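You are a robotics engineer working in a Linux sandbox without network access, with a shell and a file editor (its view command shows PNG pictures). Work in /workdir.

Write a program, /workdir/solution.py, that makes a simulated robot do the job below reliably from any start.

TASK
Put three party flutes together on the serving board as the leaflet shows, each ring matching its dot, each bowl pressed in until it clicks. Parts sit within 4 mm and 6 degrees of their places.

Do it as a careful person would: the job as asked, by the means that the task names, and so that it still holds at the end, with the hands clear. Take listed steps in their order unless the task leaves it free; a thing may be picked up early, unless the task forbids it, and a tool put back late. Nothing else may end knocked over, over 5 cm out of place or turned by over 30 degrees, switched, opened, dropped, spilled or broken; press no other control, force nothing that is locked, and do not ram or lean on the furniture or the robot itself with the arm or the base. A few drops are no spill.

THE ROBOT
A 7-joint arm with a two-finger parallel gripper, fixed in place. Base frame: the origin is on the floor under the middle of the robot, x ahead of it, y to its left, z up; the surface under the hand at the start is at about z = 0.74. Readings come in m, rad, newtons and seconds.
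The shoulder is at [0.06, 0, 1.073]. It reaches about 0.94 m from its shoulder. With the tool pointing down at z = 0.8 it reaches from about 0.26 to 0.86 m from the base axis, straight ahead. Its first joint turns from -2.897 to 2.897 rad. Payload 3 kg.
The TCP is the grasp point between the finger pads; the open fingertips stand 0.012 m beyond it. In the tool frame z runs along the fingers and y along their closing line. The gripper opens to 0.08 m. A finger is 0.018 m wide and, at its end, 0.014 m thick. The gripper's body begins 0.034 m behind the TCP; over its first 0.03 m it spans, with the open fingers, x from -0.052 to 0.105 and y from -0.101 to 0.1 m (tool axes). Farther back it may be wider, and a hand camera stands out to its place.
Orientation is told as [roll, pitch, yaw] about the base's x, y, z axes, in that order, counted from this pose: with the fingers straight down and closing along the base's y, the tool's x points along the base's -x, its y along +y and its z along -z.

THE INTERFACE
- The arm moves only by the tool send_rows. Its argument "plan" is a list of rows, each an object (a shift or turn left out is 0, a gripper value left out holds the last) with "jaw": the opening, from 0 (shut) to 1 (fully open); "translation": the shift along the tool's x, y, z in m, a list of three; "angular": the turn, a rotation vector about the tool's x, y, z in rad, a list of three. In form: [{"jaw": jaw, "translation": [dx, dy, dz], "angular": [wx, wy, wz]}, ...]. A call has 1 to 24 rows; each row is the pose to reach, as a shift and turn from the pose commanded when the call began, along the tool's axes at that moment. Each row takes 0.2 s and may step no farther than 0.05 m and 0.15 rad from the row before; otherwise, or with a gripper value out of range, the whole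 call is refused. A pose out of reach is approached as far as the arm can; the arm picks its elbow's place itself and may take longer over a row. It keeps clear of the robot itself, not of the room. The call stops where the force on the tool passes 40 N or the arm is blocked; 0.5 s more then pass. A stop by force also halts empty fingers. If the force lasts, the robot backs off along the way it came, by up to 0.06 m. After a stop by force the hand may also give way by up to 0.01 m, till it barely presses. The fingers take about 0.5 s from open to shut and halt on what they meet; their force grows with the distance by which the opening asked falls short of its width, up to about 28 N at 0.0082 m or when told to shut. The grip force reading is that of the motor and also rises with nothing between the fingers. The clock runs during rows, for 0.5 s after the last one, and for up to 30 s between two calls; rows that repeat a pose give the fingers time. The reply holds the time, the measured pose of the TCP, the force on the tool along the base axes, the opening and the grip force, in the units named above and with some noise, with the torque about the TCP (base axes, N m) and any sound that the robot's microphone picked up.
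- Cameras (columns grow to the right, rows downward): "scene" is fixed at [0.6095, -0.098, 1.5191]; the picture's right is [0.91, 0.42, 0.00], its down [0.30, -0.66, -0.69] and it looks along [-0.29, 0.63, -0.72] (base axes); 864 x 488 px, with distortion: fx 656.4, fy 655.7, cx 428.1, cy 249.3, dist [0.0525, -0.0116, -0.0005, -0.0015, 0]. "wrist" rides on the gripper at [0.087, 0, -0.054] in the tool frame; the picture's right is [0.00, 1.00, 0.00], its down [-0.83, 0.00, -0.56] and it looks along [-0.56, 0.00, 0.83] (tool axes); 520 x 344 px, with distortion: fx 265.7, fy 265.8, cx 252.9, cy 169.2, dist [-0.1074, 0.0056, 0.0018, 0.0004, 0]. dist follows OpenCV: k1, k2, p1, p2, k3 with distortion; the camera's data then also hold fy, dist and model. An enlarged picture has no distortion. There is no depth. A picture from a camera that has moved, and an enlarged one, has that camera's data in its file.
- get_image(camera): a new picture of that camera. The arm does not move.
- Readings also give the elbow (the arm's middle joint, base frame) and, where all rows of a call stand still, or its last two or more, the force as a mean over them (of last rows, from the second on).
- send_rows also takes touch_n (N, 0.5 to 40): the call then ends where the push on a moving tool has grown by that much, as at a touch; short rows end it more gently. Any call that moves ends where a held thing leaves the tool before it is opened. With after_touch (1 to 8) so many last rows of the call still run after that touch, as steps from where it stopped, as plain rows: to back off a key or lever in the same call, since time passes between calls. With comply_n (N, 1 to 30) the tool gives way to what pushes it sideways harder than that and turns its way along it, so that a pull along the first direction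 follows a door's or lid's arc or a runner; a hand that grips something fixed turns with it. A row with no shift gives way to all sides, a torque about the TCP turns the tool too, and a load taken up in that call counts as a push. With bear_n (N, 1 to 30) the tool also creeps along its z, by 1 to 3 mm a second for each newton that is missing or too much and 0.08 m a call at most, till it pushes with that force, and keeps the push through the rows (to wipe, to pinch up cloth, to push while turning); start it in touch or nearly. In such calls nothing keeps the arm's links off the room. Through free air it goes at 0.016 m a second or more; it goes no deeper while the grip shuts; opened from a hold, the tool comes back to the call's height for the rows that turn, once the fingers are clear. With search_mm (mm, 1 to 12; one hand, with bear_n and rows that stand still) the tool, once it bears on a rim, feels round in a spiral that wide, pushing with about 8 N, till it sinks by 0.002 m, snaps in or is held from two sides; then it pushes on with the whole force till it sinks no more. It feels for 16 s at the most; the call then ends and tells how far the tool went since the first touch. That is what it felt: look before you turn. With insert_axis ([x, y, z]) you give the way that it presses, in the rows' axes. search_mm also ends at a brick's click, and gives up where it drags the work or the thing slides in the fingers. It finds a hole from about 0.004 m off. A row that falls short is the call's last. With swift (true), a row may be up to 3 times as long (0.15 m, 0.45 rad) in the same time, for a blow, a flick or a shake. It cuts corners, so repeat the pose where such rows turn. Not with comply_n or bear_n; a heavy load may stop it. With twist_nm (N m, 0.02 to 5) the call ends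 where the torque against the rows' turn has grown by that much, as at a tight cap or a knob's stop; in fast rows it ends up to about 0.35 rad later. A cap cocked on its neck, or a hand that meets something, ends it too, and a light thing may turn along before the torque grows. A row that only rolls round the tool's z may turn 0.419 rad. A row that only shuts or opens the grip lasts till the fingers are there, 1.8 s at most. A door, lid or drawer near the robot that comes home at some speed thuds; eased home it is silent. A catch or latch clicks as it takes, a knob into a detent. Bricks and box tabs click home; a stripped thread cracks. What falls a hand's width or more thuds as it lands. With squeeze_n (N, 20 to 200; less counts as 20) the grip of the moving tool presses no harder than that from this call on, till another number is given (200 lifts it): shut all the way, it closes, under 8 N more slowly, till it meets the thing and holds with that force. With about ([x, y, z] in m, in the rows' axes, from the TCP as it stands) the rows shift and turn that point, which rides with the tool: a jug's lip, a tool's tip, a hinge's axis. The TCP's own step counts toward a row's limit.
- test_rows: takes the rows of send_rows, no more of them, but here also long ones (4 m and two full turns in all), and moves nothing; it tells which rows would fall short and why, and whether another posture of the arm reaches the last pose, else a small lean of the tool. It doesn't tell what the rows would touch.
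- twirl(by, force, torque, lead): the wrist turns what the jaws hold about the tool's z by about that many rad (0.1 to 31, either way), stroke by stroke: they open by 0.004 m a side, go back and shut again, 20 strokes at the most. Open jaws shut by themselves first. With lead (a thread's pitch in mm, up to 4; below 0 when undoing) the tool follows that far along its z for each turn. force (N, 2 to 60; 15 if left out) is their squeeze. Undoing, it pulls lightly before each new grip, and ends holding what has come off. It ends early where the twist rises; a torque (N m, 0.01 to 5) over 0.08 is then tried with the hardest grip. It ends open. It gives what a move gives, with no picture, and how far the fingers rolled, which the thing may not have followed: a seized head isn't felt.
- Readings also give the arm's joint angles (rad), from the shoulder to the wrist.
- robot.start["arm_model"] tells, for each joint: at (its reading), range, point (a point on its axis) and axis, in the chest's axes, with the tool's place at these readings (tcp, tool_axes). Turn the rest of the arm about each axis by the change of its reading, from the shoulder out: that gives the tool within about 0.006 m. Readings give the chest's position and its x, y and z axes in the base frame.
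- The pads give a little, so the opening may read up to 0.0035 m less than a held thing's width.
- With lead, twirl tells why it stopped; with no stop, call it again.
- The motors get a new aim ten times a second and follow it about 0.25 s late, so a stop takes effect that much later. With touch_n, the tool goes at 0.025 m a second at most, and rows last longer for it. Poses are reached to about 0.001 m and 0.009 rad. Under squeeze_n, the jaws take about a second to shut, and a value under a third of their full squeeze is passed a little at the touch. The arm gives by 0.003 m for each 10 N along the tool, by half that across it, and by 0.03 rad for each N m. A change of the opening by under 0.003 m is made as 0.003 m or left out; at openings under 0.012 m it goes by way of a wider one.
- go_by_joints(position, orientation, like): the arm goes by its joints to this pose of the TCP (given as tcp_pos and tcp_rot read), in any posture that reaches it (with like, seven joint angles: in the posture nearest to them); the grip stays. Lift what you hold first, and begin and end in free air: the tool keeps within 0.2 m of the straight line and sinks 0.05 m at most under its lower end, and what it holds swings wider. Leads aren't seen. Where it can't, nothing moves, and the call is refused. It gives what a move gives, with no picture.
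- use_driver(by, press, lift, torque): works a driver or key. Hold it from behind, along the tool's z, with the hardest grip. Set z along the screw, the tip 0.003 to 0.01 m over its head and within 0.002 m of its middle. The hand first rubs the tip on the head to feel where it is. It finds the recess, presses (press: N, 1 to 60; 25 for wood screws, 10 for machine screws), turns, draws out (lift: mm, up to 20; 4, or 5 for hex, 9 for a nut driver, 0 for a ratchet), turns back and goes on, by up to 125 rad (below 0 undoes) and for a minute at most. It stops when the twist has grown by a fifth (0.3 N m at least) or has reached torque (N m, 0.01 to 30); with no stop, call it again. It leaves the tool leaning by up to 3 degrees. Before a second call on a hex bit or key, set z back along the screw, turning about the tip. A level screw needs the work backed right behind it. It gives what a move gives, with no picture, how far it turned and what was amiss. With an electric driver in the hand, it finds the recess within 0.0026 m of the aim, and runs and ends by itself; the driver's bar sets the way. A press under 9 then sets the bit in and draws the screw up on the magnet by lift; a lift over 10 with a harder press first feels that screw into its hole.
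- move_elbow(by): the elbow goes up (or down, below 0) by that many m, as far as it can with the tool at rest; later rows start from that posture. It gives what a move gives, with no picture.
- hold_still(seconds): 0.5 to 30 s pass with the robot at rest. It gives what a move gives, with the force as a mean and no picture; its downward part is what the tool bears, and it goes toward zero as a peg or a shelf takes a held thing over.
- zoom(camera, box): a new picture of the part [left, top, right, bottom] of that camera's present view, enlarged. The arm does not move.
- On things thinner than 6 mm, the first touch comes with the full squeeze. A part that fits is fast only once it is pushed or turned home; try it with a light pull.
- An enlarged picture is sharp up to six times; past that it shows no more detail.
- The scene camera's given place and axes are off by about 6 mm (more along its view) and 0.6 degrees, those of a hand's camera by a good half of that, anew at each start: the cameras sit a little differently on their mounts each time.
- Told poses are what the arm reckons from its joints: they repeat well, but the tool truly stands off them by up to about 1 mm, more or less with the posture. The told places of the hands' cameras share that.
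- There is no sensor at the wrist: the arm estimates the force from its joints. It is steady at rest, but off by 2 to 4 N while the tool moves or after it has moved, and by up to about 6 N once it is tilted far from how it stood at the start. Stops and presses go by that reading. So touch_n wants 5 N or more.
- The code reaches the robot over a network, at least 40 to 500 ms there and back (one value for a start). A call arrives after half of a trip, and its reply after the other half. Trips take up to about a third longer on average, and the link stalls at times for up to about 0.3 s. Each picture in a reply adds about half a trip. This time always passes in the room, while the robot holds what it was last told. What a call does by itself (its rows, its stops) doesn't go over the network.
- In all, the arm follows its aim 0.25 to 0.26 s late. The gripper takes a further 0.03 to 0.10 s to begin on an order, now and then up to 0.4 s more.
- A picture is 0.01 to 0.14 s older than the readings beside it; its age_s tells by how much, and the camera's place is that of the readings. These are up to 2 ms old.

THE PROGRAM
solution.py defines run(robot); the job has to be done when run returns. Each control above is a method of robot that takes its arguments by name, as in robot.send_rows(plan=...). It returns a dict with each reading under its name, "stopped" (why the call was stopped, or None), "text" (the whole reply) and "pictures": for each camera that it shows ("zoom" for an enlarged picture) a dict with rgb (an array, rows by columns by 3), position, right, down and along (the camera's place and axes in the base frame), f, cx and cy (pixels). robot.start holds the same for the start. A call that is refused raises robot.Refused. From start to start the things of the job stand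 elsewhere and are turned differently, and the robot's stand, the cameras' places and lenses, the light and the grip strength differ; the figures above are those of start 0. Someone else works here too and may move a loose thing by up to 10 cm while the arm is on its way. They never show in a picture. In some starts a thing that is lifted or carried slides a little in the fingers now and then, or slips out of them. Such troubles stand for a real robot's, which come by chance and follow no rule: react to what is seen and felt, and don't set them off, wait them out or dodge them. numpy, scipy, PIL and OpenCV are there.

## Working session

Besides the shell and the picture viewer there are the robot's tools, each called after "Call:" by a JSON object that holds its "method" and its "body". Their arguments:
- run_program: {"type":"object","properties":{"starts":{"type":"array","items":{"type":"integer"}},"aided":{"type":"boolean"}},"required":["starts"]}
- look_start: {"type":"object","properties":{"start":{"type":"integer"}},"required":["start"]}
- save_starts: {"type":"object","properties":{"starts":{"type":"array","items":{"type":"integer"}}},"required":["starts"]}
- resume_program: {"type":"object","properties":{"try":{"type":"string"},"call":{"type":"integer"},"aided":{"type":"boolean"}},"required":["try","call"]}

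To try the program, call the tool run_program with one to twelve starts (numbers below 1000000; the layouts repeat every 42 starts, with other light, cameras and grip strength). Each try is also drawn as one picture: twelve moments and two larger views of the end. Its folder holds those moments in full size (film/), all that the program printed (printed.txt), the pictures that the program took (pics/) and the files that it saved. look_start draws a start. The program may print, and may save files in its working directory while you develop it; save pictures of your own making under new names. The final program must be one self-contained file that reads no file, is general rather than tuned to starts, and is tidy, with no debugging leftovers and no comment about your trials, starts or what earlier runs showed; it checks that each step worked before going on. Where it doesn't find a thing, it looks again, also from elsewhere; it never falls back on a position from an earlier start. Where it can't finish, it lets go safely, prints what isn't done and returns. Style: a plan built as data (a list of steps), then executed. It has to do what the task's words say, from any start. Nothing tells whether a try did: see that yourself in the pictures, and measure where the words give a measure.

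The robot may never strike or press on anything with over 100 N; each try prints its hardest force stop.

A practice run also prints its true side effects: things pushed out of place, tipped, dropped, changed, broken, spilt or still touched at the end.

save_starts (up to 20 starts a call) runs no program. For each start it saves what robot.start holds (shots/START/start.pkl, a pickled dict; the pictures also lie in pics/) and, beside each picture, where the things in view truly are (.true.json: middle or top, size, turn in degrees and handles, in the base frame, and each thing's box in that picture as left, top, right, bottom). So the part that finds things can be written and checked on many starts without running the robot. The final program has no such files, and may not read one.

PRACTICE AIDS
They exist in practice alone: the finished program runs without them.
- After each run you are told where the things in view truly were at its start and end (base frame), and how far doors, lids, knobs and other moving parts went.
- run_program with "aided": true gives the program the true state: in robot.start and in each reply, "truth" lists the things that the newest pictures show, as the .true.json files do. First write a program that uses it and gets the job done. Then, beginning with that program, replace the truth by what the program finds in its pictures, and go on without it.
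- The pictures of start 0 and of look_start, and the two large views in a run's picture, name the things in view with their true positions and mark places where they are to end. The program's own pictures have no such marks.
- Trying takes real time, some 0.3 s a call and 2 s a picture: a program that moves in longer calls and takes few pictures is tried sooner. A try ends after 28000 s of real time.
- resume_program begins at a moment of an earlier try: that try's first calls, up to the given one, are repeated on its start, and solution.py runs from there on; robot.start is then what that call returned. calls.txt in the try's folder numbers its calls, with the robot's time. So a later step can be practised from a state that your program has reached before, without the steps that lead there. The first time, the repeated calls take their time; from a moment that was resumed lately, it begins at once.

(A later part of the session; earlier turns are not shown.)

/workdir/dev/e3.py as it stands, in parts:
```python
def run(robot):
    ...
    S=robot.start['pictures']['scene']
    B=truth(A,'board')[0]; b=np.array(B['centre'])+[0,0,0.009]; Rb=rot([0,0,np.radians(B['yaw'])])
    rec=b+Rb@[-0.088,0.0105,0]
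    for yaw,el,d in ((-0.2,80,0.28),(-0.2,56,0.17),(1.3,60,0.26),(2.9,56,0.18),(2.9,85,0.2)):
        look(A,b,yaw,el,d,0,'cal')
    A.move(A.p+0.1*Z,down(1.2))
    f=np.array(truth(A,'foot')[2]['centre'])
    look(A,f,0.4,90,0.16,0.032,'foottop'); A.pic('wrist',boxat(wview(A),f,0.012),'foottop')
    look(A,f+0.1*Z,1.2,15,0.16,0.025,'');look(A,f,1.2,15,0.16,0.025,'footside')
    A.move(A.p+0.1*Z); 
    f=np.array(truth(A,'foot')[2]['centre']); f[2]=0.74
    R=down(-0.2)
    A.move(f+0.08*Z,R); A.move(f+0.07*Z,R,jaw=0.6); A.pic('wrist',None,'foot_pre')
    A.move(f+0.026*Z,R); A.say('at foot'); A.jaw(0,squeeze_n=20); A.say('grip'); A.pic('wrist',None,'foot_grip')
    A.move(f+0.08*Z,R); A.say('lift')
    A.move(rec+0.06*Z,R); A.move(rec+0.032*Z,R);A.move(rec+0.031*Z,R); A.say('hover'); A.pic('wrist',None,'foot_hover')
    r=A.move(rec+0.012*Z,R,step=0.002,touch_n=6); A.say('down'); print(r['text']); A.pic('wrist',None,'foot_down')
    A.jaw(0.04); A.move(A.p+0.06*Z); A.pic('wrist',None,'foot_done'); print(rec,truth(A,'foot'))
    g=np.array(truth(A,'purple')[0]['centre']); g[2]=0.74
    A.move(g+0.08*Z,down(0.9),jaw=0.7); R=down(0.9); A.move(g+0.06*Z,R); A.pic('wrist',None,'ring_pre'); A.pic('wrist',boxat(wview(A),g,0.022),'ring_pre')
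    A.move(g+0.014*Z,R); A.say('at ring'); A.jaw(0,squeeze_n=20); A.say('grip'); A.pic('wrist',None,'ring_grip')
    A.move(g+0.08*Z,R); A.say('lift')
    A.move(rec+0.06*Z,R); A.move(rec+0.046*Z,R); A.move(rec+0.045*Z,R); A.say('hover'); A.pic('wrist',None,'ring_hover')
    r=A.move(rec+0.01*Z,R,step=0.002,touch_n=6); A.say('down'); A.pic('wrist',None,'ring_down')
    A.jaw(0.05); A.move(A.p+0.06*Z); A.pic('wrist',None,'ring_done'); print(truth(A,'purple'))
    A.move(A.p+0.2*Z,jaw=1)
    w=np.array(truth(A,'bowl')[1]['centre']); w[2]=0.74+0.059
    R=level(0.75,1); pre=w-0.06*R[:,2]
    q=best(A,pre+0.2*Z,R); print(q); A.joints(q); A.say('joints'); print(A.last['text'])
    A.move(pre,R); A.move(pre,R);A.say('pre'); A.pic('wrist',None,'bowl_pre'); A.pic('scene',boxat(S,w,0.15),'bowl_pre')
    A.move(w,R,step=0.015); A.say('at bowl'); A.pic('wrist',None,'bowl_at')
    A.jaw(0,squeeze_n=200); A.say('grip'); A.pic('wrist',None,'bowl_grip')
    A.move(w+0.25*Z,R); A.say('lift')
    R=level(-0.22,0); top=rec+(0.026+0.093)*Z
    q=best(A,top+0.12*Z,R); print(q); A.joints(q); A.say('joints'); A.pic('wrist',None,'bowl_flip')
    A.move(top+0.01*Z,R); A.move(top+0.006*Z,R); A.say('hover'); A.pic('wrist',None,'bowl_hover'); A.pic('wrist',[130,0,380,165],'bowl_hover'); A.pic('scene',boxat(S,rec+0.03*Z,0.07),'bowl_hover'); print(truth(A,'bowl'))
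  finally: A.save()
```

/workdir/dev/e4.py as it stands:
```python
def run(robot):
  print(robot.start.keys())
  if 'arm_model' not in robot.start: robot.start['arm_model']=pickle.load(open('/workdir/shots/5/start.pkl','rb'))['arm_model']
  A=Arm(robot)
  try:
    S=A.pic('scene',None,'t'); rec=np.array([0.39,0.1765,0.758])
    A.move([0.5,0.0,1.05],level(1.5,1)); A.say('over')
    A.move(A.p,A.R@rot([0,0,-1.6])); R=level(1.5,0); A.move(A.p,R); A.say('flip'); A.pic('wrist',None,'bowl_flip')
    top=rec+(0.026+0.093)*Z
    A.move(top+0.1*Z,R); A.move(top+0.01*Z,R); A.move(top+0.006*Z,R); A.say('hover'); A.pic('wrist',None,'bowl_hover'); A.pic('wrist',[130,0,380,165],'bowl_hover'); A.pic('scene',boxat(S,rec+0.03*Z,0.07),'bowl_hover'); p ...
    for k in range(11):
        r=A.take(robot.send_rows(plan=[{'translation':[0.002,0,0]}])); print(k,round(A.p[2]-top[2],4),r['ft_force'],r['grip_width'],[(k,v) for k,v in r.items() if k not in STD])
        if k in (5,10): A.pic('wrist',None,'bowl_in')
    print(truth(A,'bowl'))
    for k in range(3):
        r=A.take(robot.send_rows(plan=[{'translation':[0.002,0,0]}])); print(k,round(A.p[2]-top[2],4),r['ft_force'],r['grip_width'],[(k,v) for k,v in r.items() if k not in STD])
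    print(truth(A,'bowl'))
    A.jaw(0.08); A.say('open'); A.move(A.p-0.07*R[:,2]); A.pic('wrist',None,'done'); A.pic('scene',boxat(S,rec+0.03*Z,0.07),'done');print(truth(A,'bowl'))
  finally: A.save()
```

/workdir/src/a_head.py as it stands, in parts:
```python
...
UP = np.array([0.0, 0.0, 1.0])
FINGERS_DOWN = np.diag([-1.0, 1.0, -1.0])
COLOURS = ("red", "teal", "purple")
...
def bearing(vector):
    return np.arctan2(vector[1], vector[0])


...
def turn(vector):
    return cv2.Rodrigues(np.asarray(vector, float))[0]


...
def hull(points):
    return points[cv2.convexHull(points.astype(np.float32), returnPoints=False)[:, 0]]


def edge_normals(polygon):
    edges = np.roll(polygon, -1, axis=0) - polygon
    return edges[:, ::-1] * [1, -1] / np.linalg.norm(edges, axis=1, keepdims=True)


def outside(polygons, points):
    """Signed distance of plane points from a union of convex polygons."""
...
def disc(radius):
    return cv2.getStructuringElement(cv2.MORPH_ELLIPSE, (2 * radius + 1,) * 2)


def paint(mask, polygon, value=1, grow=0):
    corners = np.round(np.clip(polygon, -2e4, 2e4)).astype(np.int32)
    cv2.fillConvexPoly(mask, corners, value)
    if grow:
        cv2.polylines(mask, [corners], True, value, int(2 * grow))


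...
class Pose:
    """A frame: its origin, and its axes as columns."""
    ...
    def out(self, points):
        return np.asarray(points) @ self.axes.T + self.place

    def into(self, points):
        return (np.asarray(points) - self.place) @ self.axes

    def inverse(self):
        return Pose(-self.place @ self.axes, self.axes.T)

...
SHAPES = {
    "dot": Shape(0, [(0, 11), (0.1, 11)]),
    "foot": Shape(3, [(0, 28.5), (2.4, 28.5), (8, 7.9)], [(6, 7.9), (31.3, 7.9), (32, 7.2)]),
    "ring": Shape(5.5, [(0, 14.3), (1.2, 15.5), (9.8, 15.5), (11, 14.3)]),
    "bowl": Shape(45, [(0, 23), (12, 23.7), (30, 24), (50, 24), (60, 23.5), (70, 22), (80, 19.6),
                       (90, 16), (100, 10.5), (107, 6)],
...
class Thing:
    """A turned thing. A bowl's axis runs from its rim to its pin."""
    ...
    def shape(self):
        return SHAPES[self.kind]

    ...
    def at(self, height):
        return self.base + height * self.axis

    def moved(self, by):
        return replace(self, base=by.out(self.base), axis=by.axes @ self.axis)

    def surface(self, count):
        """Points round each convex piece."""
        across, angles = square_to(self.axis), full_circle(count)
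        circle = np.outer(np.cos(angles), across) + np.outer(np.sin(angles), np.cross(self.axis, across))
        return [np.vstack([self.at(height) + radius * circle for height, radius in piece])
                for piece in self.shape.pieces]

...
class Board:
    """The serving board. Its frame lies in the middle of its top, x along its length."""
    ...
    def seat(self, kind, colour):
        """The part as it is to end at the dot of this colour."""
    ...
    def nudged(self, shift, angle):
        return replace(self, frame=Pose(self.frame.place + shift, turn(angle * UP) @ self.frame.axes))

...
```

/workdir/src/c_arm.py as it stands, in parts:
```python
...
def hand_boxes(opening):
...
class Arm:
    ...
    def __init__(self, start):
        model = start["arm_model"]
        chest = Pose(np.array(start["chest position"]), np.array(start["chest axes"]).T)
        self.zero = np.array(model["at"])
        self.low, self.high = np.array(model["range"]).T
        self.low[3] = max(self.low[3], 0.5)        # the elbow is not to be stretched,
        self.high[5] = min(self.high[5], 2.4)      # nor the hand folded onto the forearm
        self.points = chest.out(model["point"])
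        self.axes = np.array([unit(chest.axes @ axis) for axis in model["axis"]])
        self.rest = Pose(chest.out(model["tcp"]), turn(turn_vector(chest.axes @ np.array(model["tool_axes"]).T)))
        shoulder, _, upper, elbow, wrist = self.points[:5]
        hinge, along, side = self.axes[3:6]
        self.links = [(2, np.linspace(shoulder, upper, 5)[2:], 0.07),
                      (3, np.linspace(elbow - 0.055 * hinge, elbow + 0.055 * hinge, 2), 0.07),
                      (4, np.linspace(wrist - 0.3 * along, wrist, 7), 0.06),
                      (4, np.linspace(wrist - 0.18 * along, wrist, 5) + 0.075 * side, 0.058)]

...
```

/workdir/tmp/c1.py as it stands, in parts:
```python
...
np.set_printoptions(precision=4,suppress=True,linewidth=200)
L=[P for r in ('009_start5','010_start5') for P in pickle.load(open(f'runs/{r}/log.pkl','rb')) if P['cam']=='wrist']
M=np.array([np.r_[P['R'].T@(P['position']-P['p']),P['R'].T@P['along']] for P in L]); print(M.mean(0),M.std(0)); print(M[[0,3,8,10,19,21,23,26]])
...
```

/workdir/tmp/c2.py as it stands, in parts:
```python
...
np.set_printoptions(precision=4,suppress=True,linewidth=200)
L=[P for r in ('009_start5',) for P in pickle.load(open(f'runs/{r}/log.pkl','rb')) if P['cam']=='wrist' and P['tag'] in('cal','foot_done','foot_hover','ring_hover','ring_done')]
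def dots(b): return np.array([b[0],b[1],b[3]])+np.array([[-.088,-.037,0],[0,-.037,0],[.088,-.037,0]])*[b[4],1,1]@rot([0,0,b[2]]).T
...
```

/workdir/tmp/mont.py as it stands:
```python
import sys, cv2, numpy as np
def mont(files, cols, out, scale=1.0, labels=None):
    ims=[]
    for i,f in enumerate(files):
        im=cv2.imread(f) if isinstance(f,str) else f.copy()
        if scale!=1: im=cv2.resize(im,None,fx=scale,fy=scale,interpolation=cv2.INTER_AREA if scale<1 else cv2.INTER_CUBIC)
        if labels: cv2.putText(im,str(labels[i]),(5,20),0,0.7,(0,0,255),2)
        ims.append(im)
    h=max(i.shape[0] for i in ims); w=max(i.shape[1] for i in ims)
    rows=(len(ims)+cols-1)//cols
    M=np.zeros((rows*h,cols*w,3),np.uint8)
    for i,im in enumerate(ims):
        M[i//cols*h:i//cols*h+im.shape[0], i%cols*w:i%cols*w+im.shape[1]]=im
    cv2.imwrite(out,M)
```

Call:
{"method": "run_program", "body": {"starts": [2,7,12,30,6,9]}}

```text
start 2: the program ran to its end; ended at 10 s after 6 calls; force stops 0; side effects: none; picture: runs/011_start2/film.png
truly, at the start (base frame, m): 
truly, at the end (base frame, m):

start 7: the program ran to its end; ended at 11 s after 6 calls; force stops 0; side effects: none; picture: runs/011_start7/film.png
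truly, at the start (base frame, m): serving board middle [0.381, 0.433, 0.749], turned 92.0 degrees; flute foot middle [0.139, 0.601, 0.756], turned -36.0 degrees; red marker ring middle [0.545, 0.58, 0.745], turned 45.0 degrees; flute foot middle [0.248, 0.706, 0.756], turned 108.0 degrees; teal marker ring middle [0.666, 0.485, 0.745], turned -46.0 degrees; flute foot middle [0.418, 0.676, 0.756], turned 47.0 degrees; purple marker ring middle [0.343, 0.764, 0.745], turned -30.0 degrees; flute bowl middle [0.553, 0.314, 0.816], turned -32.0 degrees; flute bowl middle [0.723, 0.34, 0.816], turned -53.0 degrees; flute bowl middle [0.615, 0.516, 0.816], turned -50.0 degrees
truly, at the end (base frame, m): serving board middle [0.381, 0.433, 0.749], turned 92.0 degrees; flute foot middle [0.139, 0.601, 0.756], turned -36.0 degrees; red marker ring middle [0.545, 0.58, 0.745], turned 45.0 degrees; flute foot middle [0.248, 0.706, 0.756], turned 108.0 degrees; teal marker ring middle [0.666, 0.485, 0.745], turned -46.0 degrees; flute foot middle [0.418, 0.676, 0.756], turned 47.0 degrees; purple marker ring middle [0.343, 0.764, 0.745], turned -30.0 degrees; flute bowl middle [0.553, 0.314, 0.816], turned -32.0 degrees; flute bowl middle [0.723, 0.34, 0.816], turned -53.0 degrees; flute bowl middle [0.615, 0.516, 0.816], turned -50.0 degrees

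start 12: the program ran to its end; ended at 9 s after 6 calls; force stops 0; side effects: none; picture: runs/011_start12/film.png
truly, at the start (base frame, m): 
truly, at the end (base frame, m):

start 30: the program ran to its end; ended at 10 s after 6 calls; force stops 0; side effects: none; picture: runs/011_start30/film.png
truly, at the start (base frame, m): serving board middle [0.456, 0.055, 0.749], turned 115.0 degrees; flute foot middle [0.536, 0.348, 0.756], turned -120.0 degrees; red marker ring middle [0.654, -0.003, 0.745], turned -87.0 degrees; flute foot middle [0.687, 0.344, 0.756], turned 98.0 degrees; teal marker ring middle [0.546, -0.21, 0.745], turned -66.0 degrees; flute foot middle [0.701, 0.219, 0.756], turned 76.0 degrees; purple marker ring middle [0.713, -0.126, 0.745], turned 77.0 degrees; flute bowl middle [0.648, -0.061, 0.816], turned -84.0 degrees; flute bowl middle [0.569, -0.289, 0.816], turned -56.0 degrees; flute bowl middle [0.731, -0.066, 0.816], turned -94.0 degrees
truly, at the end (base frame, m): serving board middle [0.456, 0.055, 0.749], turned 115.0 degrees; flute foot middle [0.536, 0.348, 0.756], turned -120.0 degrees; red marker ring middle [0.654, -0.003, 0.745], turned -87.0 degrees; flute foot middle [0.687, 0.344, 0.756], turned 98.0 degrees; teal marker ring middle [0.546, -0.21, 0.745], turned -66.0 degrees; flute foot middle [0.701, 0.219, 0.756], turned 76.0 degrees; purple marker ring middle [0.713, -0.126, 0.745], turned 77.0 degrees; flute bowl middle [0.648, -0.061, 0.816], turned -84.0 degrees; flute bowl middle [0.569, -0.289, 0.816], turned -56.0 degrees; flute bowl middle [0.731, -0.066, 0.816], turned -94.0 degrees

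start 6: the program ran to its end; ended at 12 s after 6 calls; force stops 0; side effects: none; picture: runs/011_start6/film.png
truly, at the start (base frame, m): 
truly, at the end (base frame, m):

start 9: the program ran to its end; ended at 9 s after 6 calls; force stops 0; side effects: none; picture: runs/011_start9/film.png
truly, at the start (base frame, m): 
truly, at the end (base frame, m):
```

```bash
cd /workdir; python3 -c "
import sys,glob; sys.path.insert(0,'tmp')
from mont import mont
f=[x for s in (2,7,12,30) for x in sorted(glob.glob(f'runs/011_start{s}/pics/*wrist.png'))[1:]]
mont(f,3,'tmp/m1.png',0.9)
"
```

```text
(no output)
```

View /workdir/tmp/m1.png

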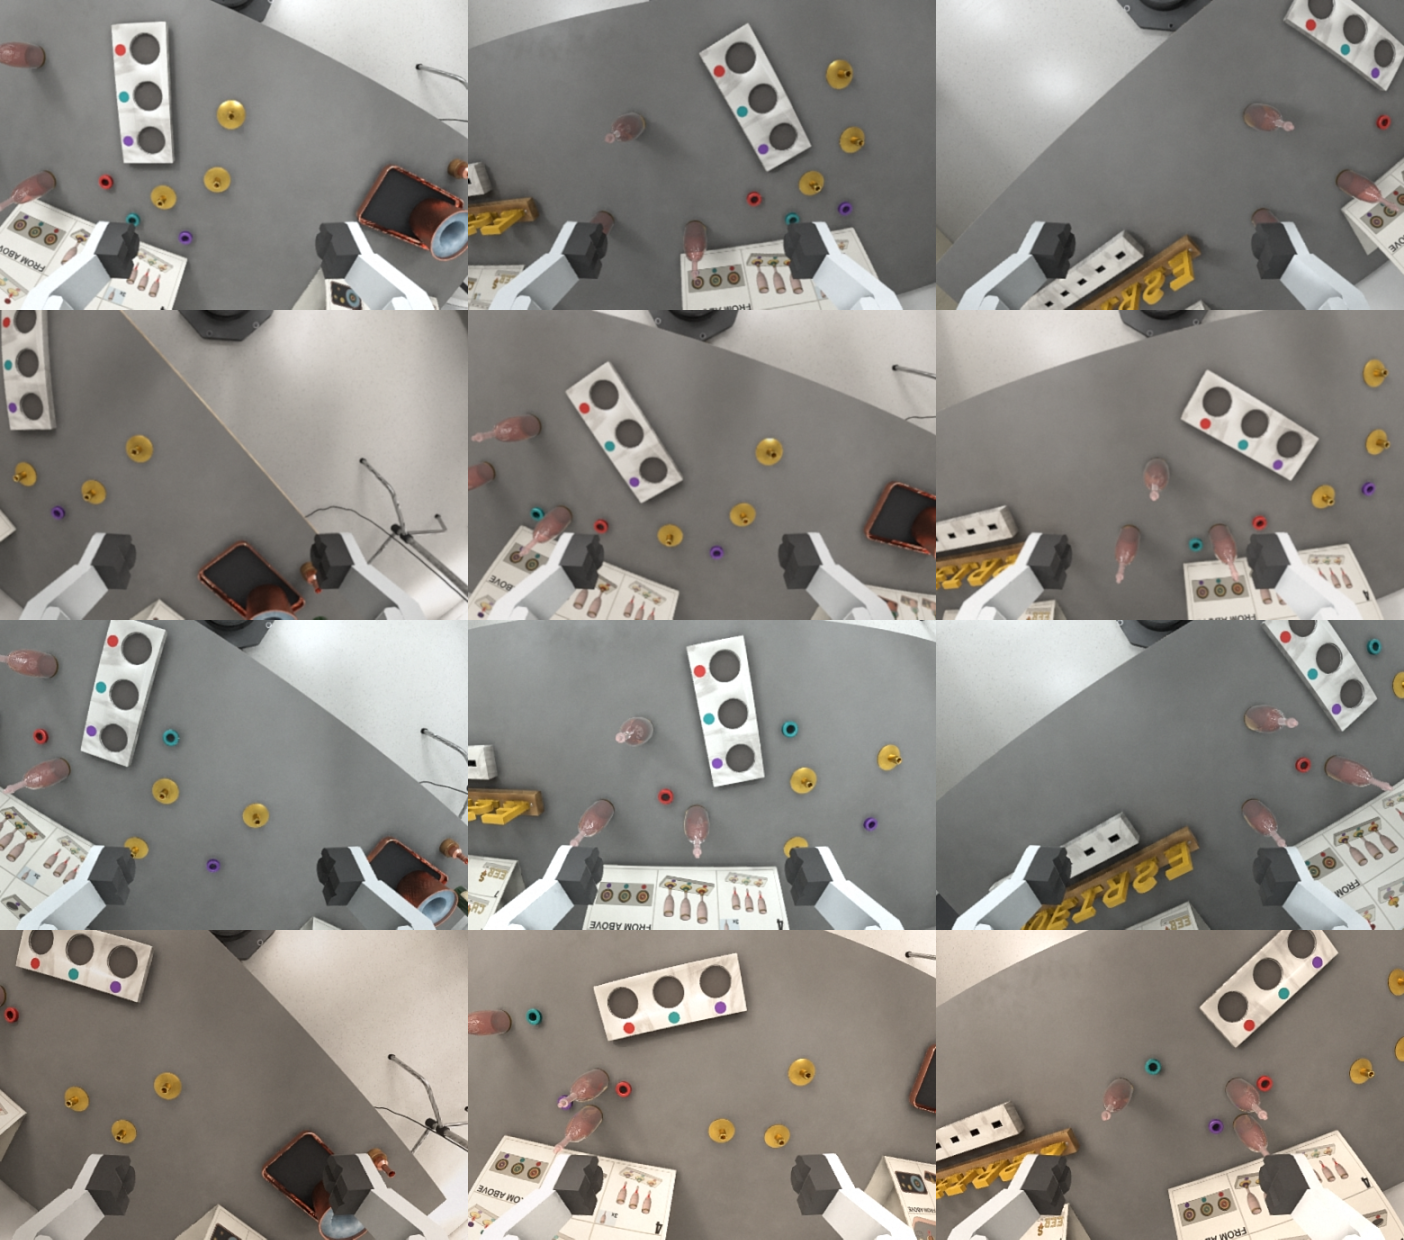

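```bash
cd /workdir; cat > src/b_view.py <<'E'
# ---------------------------------------------------------------- seeing

# Hue, its tolerance (degrees), and the least and the greatest saturation.
TINTS = {"gold": (42, 11, 0.30, 1.1), "red": (1, 14, 0.42, 1.1), "teal": (183, 16, 0.28, 1.1),
         "purple": (269, 16, 0.25, 1.1), "pink": (2, 19, 0.11, 0.58)}

# How far a fit may shift a thing along x, y and z and turn it about them.
STANDING = (0.03, 0.03, 0, 0, 0, 0)
LYING = (0.03, 0.03, 0, 0, 0, 0.5)
ANYHOW = (0.02, 0.02, 0.02, 0.4, 0.4, 0.4)
IN_HAND = (0.006, 0.002, 0.006, 0.01, 0.08, 0.01)


class View:
    """A picture without lens distortion or colour cast, and the camera that took it."""

    def __init__(self, picture, mount):
        rgb = np.asarray(picture["rgb"], np.float32) / 255
        self.told = Pose(np.array(picture["position"]),
                         np.column_stack([picture[key] for key in ("right", "down", "along")]))
        self.remount(mount)
        self.focal, self.centre = picture["f"], np.array([picture["cx"], picture["cy"]])
        self.hidden = np.zeros(rgb.shape[:2], np.uint8)
        pixels = rgb[::3, ::3].reshape(-1, 3)
        pixels = pixels[(pixels.max(1) < 0.95) & (pixels.min(1) > np.maximum(0.12, 0.7 * pixels.max(1)))]
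        if len(pixels) > 500:
            rgb = rgb / np.median(pixels / pixels.mean(1, keepdims=True), axis=0)
        if picture.get("dist") is not None:
            rgb = self.straighten(rgb, picture)
        self.rgb = cv2.GaussianBlur(rgb, (0, 0), 0.7)
        self.hue, self.saturation, self.value = cv2.split(cv2.cvtColor(self.rgb, cv2.COLOR_RGB2HSV))
        self.masks = {}

    def straighten(self, rgb, picture, border=32):
        (cx, cy), (rows, columns) = self.centre, rgb.shape[:2]
        lens = np.array([[self.focal, 0, cx], [0, picture.get("fy", self.focal), cy], [0, 0, 1]])
        ideal = np.array([[self.focal, 0, cx + border], [0, self.focal, cy + border], [0, 0, 1]])
        x, y = cv2.initUndistortRectifyMap(lens, np.array(picture["dist"], float), None, ideal,
                                           (columns + 2 * border, rows + 2 * border), cv2.CV_32FC1)
        self.centre = self.centre + border
        self.hidden = ((x < 1) | (x > columns - 2) | (y < 1) | (y > rows - 2)).astype(np.uint8)
        return cv2.remap(rgb, x, y, cv2.INTER_LINEAR, borderMode=cv2.BORDER_REPLICATE)

    def remount(self, mount):
        """Correct the camera's told pose by a shift and a turn in its own axes."""
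        self.camera = Pose(self.told.out(mount[:3]), self.told.axes @ turn(mount[3:]))

    def depth(self, points):
        return self.camera.into(points)[..., 2]

    def scale(self, point):
        """Pixels per metre at a point."""
        return self.focal / max(self.depth(point), 0.02)

    def project(self, points):
        local = self.camera.into(points)
        return self.centre + self.focal * local[..., :2] / np.maximum(local[..., 2:], 0.005)

    def on_level(self, pixels, height):
        """Where the rays through pixels meet a level plane."""
        flat = (np.asarray(pixels) - self.centre) / self.focal
        rays = flat @ self.camera.axes[:, :2].T + self.camera.axes[:, 2]
        return self.camera.place + rays * (height - self.camera.place[2]) / np.minimum(rays[..., 2:], -1e-3)

    def sample(self, image, pixels, beyond=0):
        return ndimage.map_coordinates(image, [pixels[..., 1], pixels[..., 0]], np.float32, 1, cval=beyond)

    def shows(self, pixels):
        return self.sample(self.hidden, pixels, beyond=1) < 0.5

    def hide(self, boxes, balls):
        """Mark the pixels that the robot covers."""
        for corners in boxes:
            if self.depth(corners).min() > 0.02:
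                paint(self.hidden, hull(self.project(corners)), grow=3)
        for *centre, radius in balls:
            if self.depth(centre) > 3 * radius:
                pixel = np.round(self.project(centre)).astype(int).tolist()
                cv2.circle(self.hidden, pixel, int((radius + 0.015) * self.scale(centre)), 1, -1)

    def mask(self, colour):
        if colour not in self.masks:
            hue, tolerance, least, most = TINTS[colour]
            self.masks[colour] = ((np.abs((self.hue - hue + 180) % 360 - 180) < tolerance) & (self.value > 0.08)
                                  & (self.saturation > least) & (self.saturation < most)).astype(np.uint8)
        return self.masks[colour]

    def plain(self, grey):
        """Pixels that look like bare table of the given brightness."""
        shade = np.log(cv2.GaussianBlur(self.value, (0, 0), 1.0) / grey + 1e-3)
        even = cv2.morphologyEx(shade, cv2.MORPH_GRADIENT, disc(1)) < 0.14
        return ((self.saturation < 0.11) & (shade > -0.75) & (shade < 0.36) & even).astype(np.uint8)

    def outlines(self, thing):
        return [hull(self.project(points)) for points in thing.surface(48)]

    def cover(self, things, grow=0.0):
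        mask = np.zeros_like(self.hidden)
        for thing in things:
            if self.depth(thing.middle) > 0.03:
                for polygon in self.outlines(thing):
                    paint(mask, polygon, grow=np.ceil(grow * self.scale(thing.middle)))
        return mask

    def presence(self, thing):
        """The share of a thing's picture that is not blank, or None where too little of it shows."""
        if self.shows(self.project(np.vstack(thing.surface(8)))).mean() < 0.7:
            return None
        covered = self.cover([thing]) > self.hidden
        if covered.sum() < 20:
            return None
        return np.mean((self.saturation[covered] > 0.1) | (self.value[covered] < 0.2))

    def rim(self, thing, count=140):
        """Pixels along a thing's expected outline, with their outward normals."""
        polygons = self.outlines(thing)
        spacing = sum(cv2.arcLength(polygon.astype(np.float32), True) for polygon in polygons) / count
        pixels, normals = [], []
        for polygon in polygons:
            closed = np.vstack([polygon, polygon[:1]])
            run_up = np.r_[0, np.cumsum(np.linalg.norm(np.diff(closed, axis=0), axis=1))]
            marks = np.arange(0, run_up[-1] - 1e-6, spacing)
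            pixels.append(np.column_stack([np.interp(marks, run_up, column) for column in closed.T]))
            normals.append(edge_normals(polygon)[np.searchsorted(run_up, marks, "right") - 1])
        pixels, normals = np.vstack(pixels), np.vstack(normals)
        outer = outside(polygons, pixels) > -0.2
        return pixels[outer], normals[outer]

    def edges(self, thing, reach):
        """Where the thing's colour ends near its expected outline, and how much of that outline shows."""
        pixels, normals = self.rim(thing)
        shown = self.shows(pixels)
        pixels, normals = pixels[shown], normals[shown]
        if len(pixels) < 8:
            return np.zeros((0, 2)), len(shown)
        span = max(reach * self.scale(thing.middle), 3.0)
        steps = np.arange(-span - 2, span + 2.1, 0.5)
        lines = pixels[:, None] + steps[:, None] * normals[:, None]
        tinted = self.sample(self.mask(thing.colour), lines)
        colours = np.stack([self.sample(channel, lines) for channel in cv2.split(self.rgb)], axis=-1)
        contrast = np.linalg.norm(ndimage.gaussian_filter1d(colours, 1.0, axis=1, order=1), axis=-1)
        ending = -ndimage.gaussian_filter1d(tinted, 4.0, axis=1, order=1, mode="nearest")
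        fitting = (ending > 0.045) & self.shows(lines) & (np.abs(steps) <= span)
        merit = np.where(fitting, np.sqrt(contrast) * ending ** 0.3 / (1 + (steps / span) ** 2) ** 0.3, 0) \
            if False else fitting * np.sqrt(contrast) * (np.abs(ending) / (1 + (steps / span) ** 2)) ** 0.3
        rows = np.flatnonzero(fitting.any(1))
        best = merit[rows].argmax(1)
        before, peak, after = (contrast[rows, best + k] for k in (-1, 0, 1))
        fine = np.clip(0.5 * (after - before) / np.maximum(2 * peak - before - after, 1e-6), -1.5, 1.5)
        return pixels[rows] + (steps[best] + 0.5 * fine)[:, None] * normals[rows], max(shown.sum(), 0.3 * len(shown))

    def misfit(self, thing, edges):
        """Distances of edge pixels from the thing's outline, in units of what a good fit leaves."""
        leeway = 0.0007 if thing.kind == "bowl" else 0.0003
        return outside(self.outlines(thing), edges) / max(0.5, leeway * self.scale(thing.middle))

    def support(self, thing):
        """The share of the thing's expected outline that the picture bears out."""
        edges, expected = self.edges(thing, 0.003)
        return np.sum(np.abs(self.misfit(thing, edges)) < 3) / expected

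    def blobs(self, mask, least):
        """The middles and half widths of the thick places in a mask, thickest first."""
        thickness = cv2.distanceTransform(mask, cv2.DIST_L2, 5)
        for _ in range(25):
            _, half_width, _, pixel = cv2.minMaxLoc(thickness)
            if half_width < least:
                return
            yield np.array(pixel, float), half_width
            cv2.circle(thickness, pixel, int(1.8 * half_width) + 1, 0, -1)


def soften(misfit):
    """Residuals that give stray edge pixels little say."""
    return np.sign(misfit) * np.sqrt(np.log1p(misfit ** 2))


def adjust(views, build, count, reaches):
    """The values, each of spread 1, for which the things build(values) lie on their pictured outlines."""
    values = np.zeros(count)
    for reach in reaches:
        found = [(view, index, view.edges(thing, reach)[0])
                 for index, thing in enumerate(build(values)) for view in views]

        def residuals(trial):
            things, slack = build(trial), reach / reaches[-1]
            return np.concatenate([trial / slack] + [soften(view.misfit(things[index], edges) / slack)
                                                     for view, index, edges in found if len(edges)])

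        def slopes(trial):
            here = residuals(trial)
            return np.column_stack([(residuals(trial + step) - here) / 1e-3 for step in 1e-3 * np.eye(count)])

        values = least_squares(residuals, values, slopes, method="lm", max_nfev=10, ftol=1e-3).x
    return values


def fit(views, thing, freedom, axes=np.eye(3), reaches=(0.012, 0.005, 0.002)):
    """The thing, moved within the given freedom (along the given axes) onto its pictured outline."""
    freedom = np.array(freedom, float)
    free = np.flatnonzero(freedom)

    def build(values):
        change = np.zeros(6)
        change[free] = values * freedom[free]
        spin = turn(axes @ change[3:])
        return [thing.moved(Pose(thing.middle + axes @ change[:3] - spin @ thing.middle, spin))]

    return build(adjust(views, build, len(free), reaches))[0]


def fit_board(views, board, shift=0.01, angle=0.1):
    def build(values):
        return board.nudged(np.r_[shift * values[:2], 0], angle * values[2])

    return build(adjust(views, lambda values: build(values).dots, 3, (0.008, 0.002)))


def find_board(view, top):
    """The board in a view: three evenly spaced dots in a row with dark recesses beside them."""
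    spots = []
    for colour in COLOURS:
        seen = [(view.on_level(pixel, top), size) for pixel, size in view.blobs(view.mask(colour), 1.5)]
        spots.append([spot for spot, size in seen if 0.3 < size / view.scale(spot) / SHAPES["dot"].radius < 1.5])
    for trio in itertools.product(*spots):
        for order in itertools.permutations(range(3)):
            first, middle, last = (trio[index] for index in order)
            if (abs(np.linalg.norm(last - first) - 2 * Board.PITCH) > 0.014
                    or np.linalg.norm((first + last) / 2 - middle) > 0.008):
                continue
            axes = turn(bearing(last - first) * UP)
            board = Board(Pose(middle - Board.DOT_Y * axes[:, 1], axes), tuple(COLOURS[index] for index in order))
            row = board.frame.out([[k * Board.PITCH / 2, Board.RECESS_Y, 0] for k in range(-2, 3)])
            whiteness = view.sample(view.rgb.min(2), view.project(row))
            if whiteness[1::2].mean() > 1.3 * whiteness[::2].mean():
                return fit_board([view], board)
    return None


E
python3 - <<'E'
import re
s=open('/workdir/src/b_view.py').read()
a=s.index('        merit = np.where'); b=s.index('        rows = np.flatnonzero(fitting')
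s=s[:a]+"        merit = fitting * np.sqrt(contrast) * (np.abs(ending) / (1 + (steps / span) ** 2)) ** 0.3\n"+s[b:]
open('/workdir/src/b_view.py','w').write(s)
E
cat > dev/dbg.py <<'E'
import sys,pickle,json,glob,time,os
sys.path.insert(0,'/workdir/tmp')
from mont import mont
exec(compile(''.join(open(f).read() for f in sorted(glob.glob('/workdir/src/*.py'))),'sol','exec'))
np.set_printoptions(precision=4,suppress=True,linewidth=200)
def pose_of(r): return Pose(np.array(r['tcp_pos']),Rotation.from_euler('xyz',r['tcp_rot']).as_matrix()@FINGERS_DOWN)
def mkview(P,mount,pose,w):
    v=View(P,mount); v.hide([pose.out(list(itertools.product(*b))) for b in hand_boxes(w)],[]); return v
def draw(v,things,up=1):
    im=(np.clip(v.rgb,0,1)[...,::-1]*255).astype(np.uint8); im[v.hidden>0]//=2
    im=cv2.resize(im,None,fx=up,fy=up,interpolation=cv2.INTER_CUBIC)
    for t in things:
        for p in v.rim(t,300)[0]: cv2.circle(im,tuple(np.round((p+.5)*up-.5).clip(-9999,9999).astype(int).tolist()),0,(255,0,0),-1)
        for p in v.edges(t,0.003)[0]: cv2.circle(im,tuple(np.round((p+.5)*up-.5).astype(int).tolist()),0 if up<2 else 1,(0,255,0),-1)
    return im
E
cat > tmp/t1.py <<'E'
exec(open('dev/dbg.py').read())
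L=[P for r in ('009_start5','010_start5') for P in pickle.load(open(f'runs/{r}/log.pkl','rb')) if P['cam']=='wrist']
V=[mkview(P,np.zeros(6),Pose(P['p'],P['R']),P['w']) for P in L]
t=time.time(); b=find_board(V[0],0.758); print(b.frame.place,b.colours,time.time()-t)
def build(x):
    for v in V: v.remount(x[:6]*np.repeat([0.004,0.007],3))
    return b.nudged(x[6:9]*[0.01,0.01,0.003],0.1*x[9])
x=adjust(V[:5],lambda x:build(x).dots,10,(0.014,0.006,0.002)); B=build(x); print(x[:6]*np.repeat([0.004,0.007],3),B.frame.place,time.time()-t)
ims=[]
for P,v in zip(L,V):
    T=Pose(P['p'],P['R']); tag=P['tag']
    k=tag[:4]
    if tag in('foottop','footside','foot_pre'): th,fr=Thing('foot','gold',np.array([0.619,0.31,0.74]),UP),STANDING
    elif tag=='ring_pre': th,fr=Thing('ring','purple',np.array([0.575,0.06,0.74]),UP),STANDING
    elif tag in('bowl_pre','bowl_at'): th,fr=Thing('bowl','pink',np.array([0.632,-0.203,0.74]),UP),STANDING
    elif tag=='foot_done': th,fr=B.seat('foot','red'),STANDING
    elif tag=='ring_done': th,fr=replace(B.seat('ring','red'),colour='purple'),ANYHOW
    elif tag=='done': th,fr=B.seat('bowl','red'),ANYHOW
    elif k=='foot': th,fr=Thing('foot','gold',0.026*UP,-UP).moved(T),IN_HAND
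    elif k=='ring': th,fr=Thing('ring','purple',0.014*UP,-UP).moved(T),IN_HAND
    elif k=='bowl': th,fr=Thing('bowl','pink',np.array([-0.059,0,0]),np.array([1.,0,0])).moved(T),IN_HAND
    else: continue
    t=time.time(); f=fit([v],th,fr,T.axes if fr is IN_HAND else np.eye(3)); h=f.moved(T.inverse())
    print(tag,f.base,f.axis,'sup %.2f'%v.support(f),(h.base,h.at(f.shape.length)) if fr is IN_HAND else '','%.2fs'%(time.time()-t))
    if tag in('footside','foot_hover','ring_hover','foot_done','bowl_pre','bowl_at','bowl_hover','done'): ims.append(draw(v,[f]))
mont(ims,3,'tmp/m1.png')
E
python3 tmp/t1.py
```

```text
[0.4233 0.2564 0.758 ] ('red', 'teal', 'purple') 0.05047917366027832
[ 0.0032 -0.0043 -0.0001 -0.0023 -0.0002 -0.0083] [0.4201 0.2603 0.7584] 0.4947788715362549
foottop [0.616  0.3079 0.74  ] [0. 0. 1.] sup 0.70  0.03s
foottop [0.619 0.31  0.74 ] [0. 0. 1.] sup 0.00  0.00s
footside [0.6157 0.3077 0.74  ] [0. 0. 1.] sup 0.90  0.03s
foot_pre [0.6165 0.3073 0.74  ] [0. 0. 1.] sup 1.00  0.03s
foot_grip [0.6161 0.3071 0.7407] [-0.03    0.0134  0.9995] sup 0.87 (array([ 0.    , -0.0001,  0.025 ]), array([ 0.0011,  0.0001, -0.007 ])) 0.03s
foot_hover [0.3891 0.1765 0.7639] [-0.012   0.0002  0.9999] sup 0.96 (array([ 0.0006, -0.0001,  0.0247]), array([ 0.0009, -0.    , -0.0072])) 0.03s
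foot_down [0.3901 0.1764 0.7512] [ 0.1528 -0.022   0.988 ] sup 0.82 (array([-0.0001,  0.    ,  0.0261]), array([-0.0051,  0.0002, -0.0055])) 0.04s
foot_done [0.3911 0.1755 0.7524] [0. 0. 1.] sup 0.66  0.03s
ring_pre [0.571  0.0573 0.74  ] [0. 0. 1.] sup 0.97  0.02s
ring_pre [0.5712 0.0576 0.74  ] [0. 0. 1.] sup 1.00  0.03s
ring_grip [0.5719 0.0573 0.7399] [-0.0008 -0.0018  1.    ] sup 0.95 (array([0.001 , 0.0005, 0.0141]), array([0.001 , 0.0005, 0.0031])) 0.03s
ring_hover [0.3883 0.1763 0.789 ] [0.0078 0.0076 0.9999] sup 0.95 (array([0.0012, 0.0004, 0.014 ]), array([0.001 , 0.0004, 0.003 ])) 0.03s
ring_down [0.3875 0.1752 0.7623] [-0.0576 -0.069   0.9959] sup 0.55 (array([0.0029, 0.0004, 0.0117]), array([0.0038, 0.0005, 0.0007])) 0.03s
ring_done [0.3885 0.1762 0.7598] [ 0.0041 -0.0013  1.    ] sup 0.75  0.05s
bowl_pre [ 0.6297 -0.2037  0.74  ] [0. 0. 1.] sup 0.85  0.05s
bowl_at [ 0.6275 -0.2054  0.74  ] [0. 0. 1.] sup 0.76  0.05s
bowl_grip [ 0.6228 -0.2119  0.7386] [0.0521 0.0593 0.9969] sup 0.79 (array([-0.0608,  0.0003, -0.0094]), array([ 0.0908, -0.001 ,  0.0026])) 0.08s
bowl_flip [0.5009 0.0036 1.1117] [ 0.0043  0.0105 -0.9999] sup 0.76 (array([-0.0619,  0.0002,  0.0035]), array([0.0901, 0.0002, 0.0048])) 0.07s
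bowl_hover [0.39   0.1797 0.946 ] [ 0.0039  0.015  -0.9999] sup 0.76 (array([-0.0628,  0.0008,  0.0027]), array([0.0892, 0.0003, 0.005 ])) 0.08s
bowl_hover [0.3894 0.1785 0.9429] [ 0.0069  0.0089 -0.9999] sup 0.90 (array([-0.0597,  0.0013,  0.0014]), array([0.0923, 0.0003, 0.0028])) 0.07s
bowl_in [0.3903 0.1793 0.9355] [ 0.0043  0.0182 -0.9998] sup 0.77 (array([-0.0645,  0.0004,  0.0027]), array([0.0875, 0.0001, 0.0054])) 0.08s
bowl_in [0.3912 0.1771 0.93  ] [-0.      0.0458 -0.999 ] sup 0.63 (array([-0.0645, -0.0004,  0.0003]), array([0.0873, 0.0001, 0.0073])) 0.07s
done [0.3911 0.1808 0.9268] [ 0.0006 -0.014  -0.9999] sup 0.81  0.08s
```

View /workdir/tmp/m1.png

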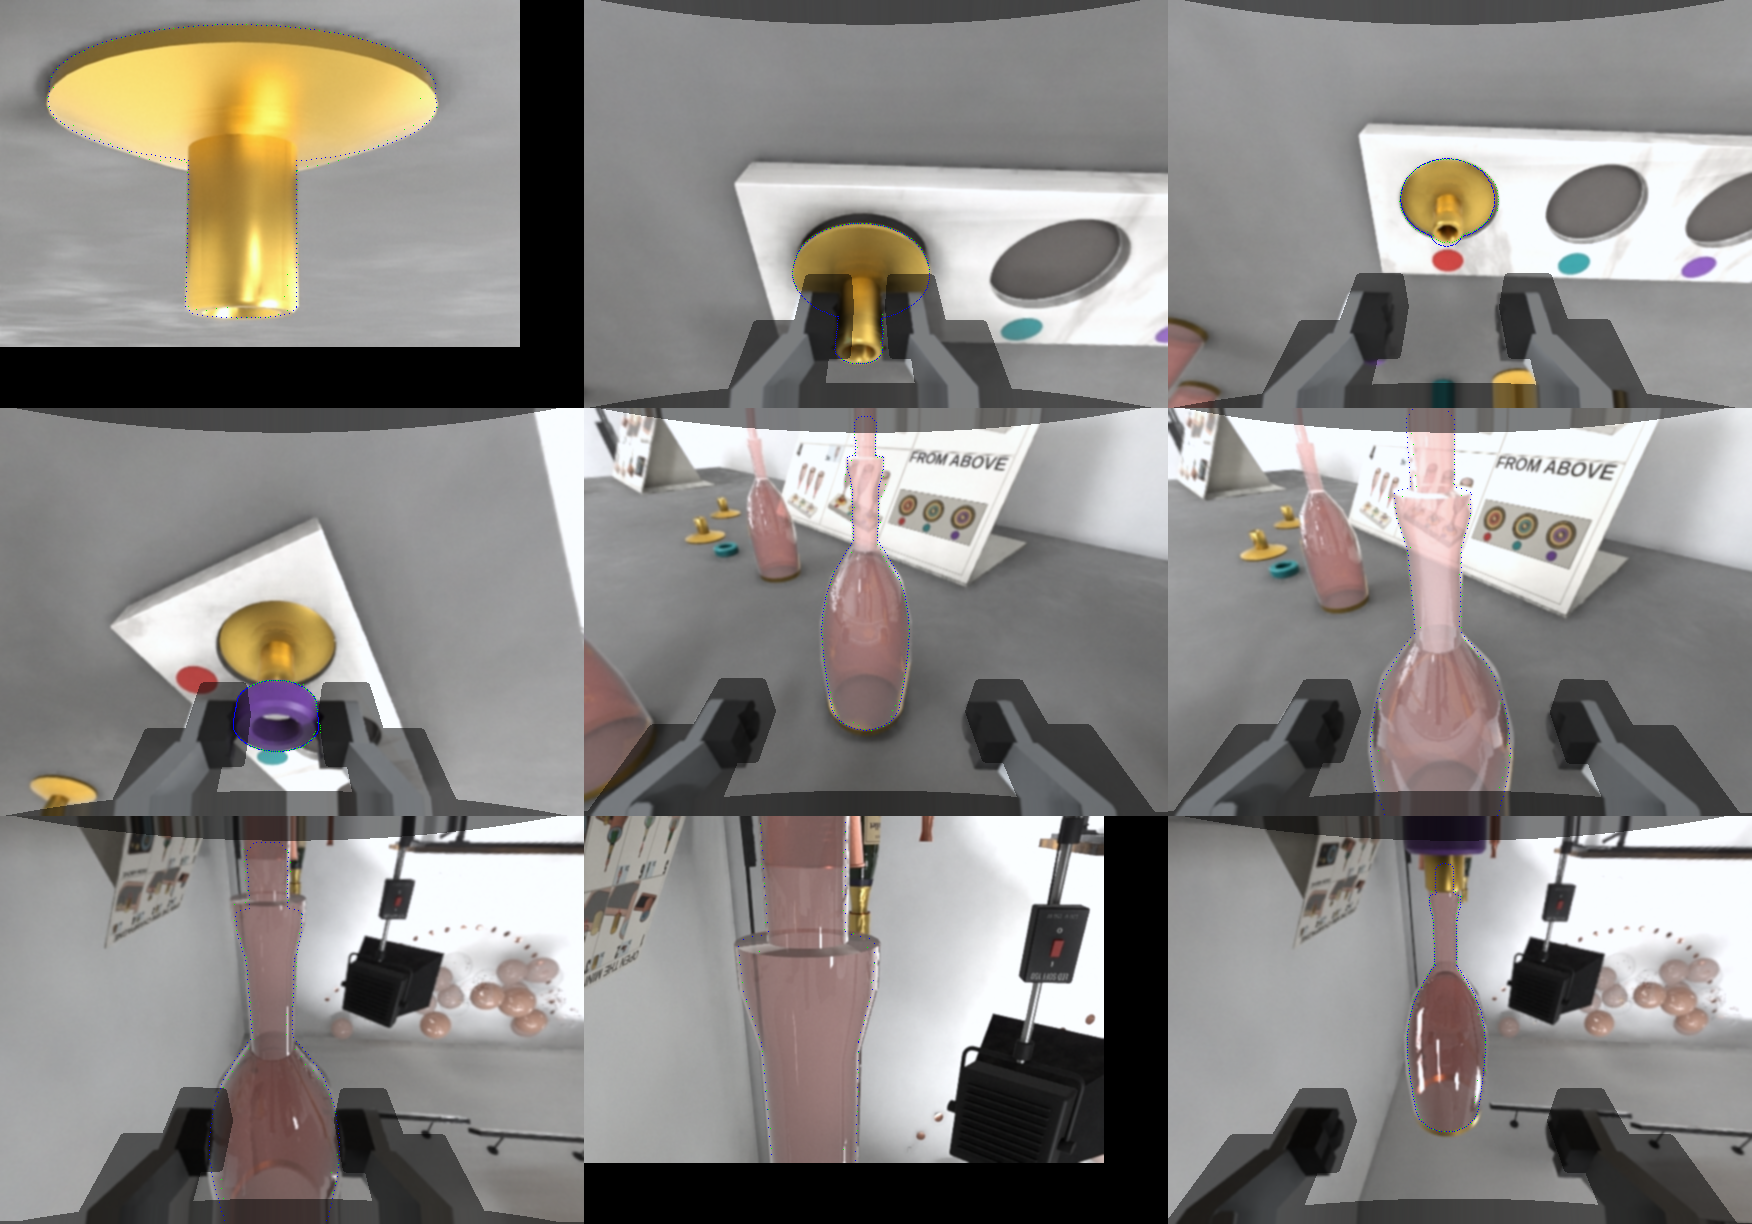

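```bash
cd /workdir; cat > tmp/t2.py <<'E'
exec(open('dev/dbg.py').read())
L=[P for r in ('009_start5','010_start5') for P in pickle.load(open(f'runs/{r}/log.pkl','rb')) if P['cam']=='wrist' and P['tag'] in('bowl_grip','bowl_hover','bowl_pre')]
m=np.array([0.0032,-0.0043,-0.0001,-0.0023,-0.0002,-0.0083]); ims=[]
for P in L:
    T=Pose(P['p'],P['R']); v=View(P,m)
    th=Thing('bowl','pink',np.array([-0.0594,0,0]),np.array([1.,0,0])).moved(T) if P['tag']!='bowl_pre' else Thing('bowl','pink',np.array([0.629,-0.205,0.74]),UP)
    im=(np.clip(v.rgb,0,1)[...,::-1]*255).astype(np.uint8); up=2.6
    im=cv2.resize(im,None,fx=up,fy=up,interpolation=cv2.INTER_CUBIC)
    for p in v.rim(th,200)[0]: cv2.circle(im,tuple(np.round((p+.5)*up-.5).clip(-9999,9999).astype(int).tolist()),1,(255,0,0),-1)
    c=int(v.project(th.at(0.12))[0]*up); y=0 if 'dist' not in P else 60; ims.append(im[y:y+880,c-210:c+210])
mont(ims,4,'tmp/m1.png')
E
python3 tmp/t2.py
```

```text
(no output)
```

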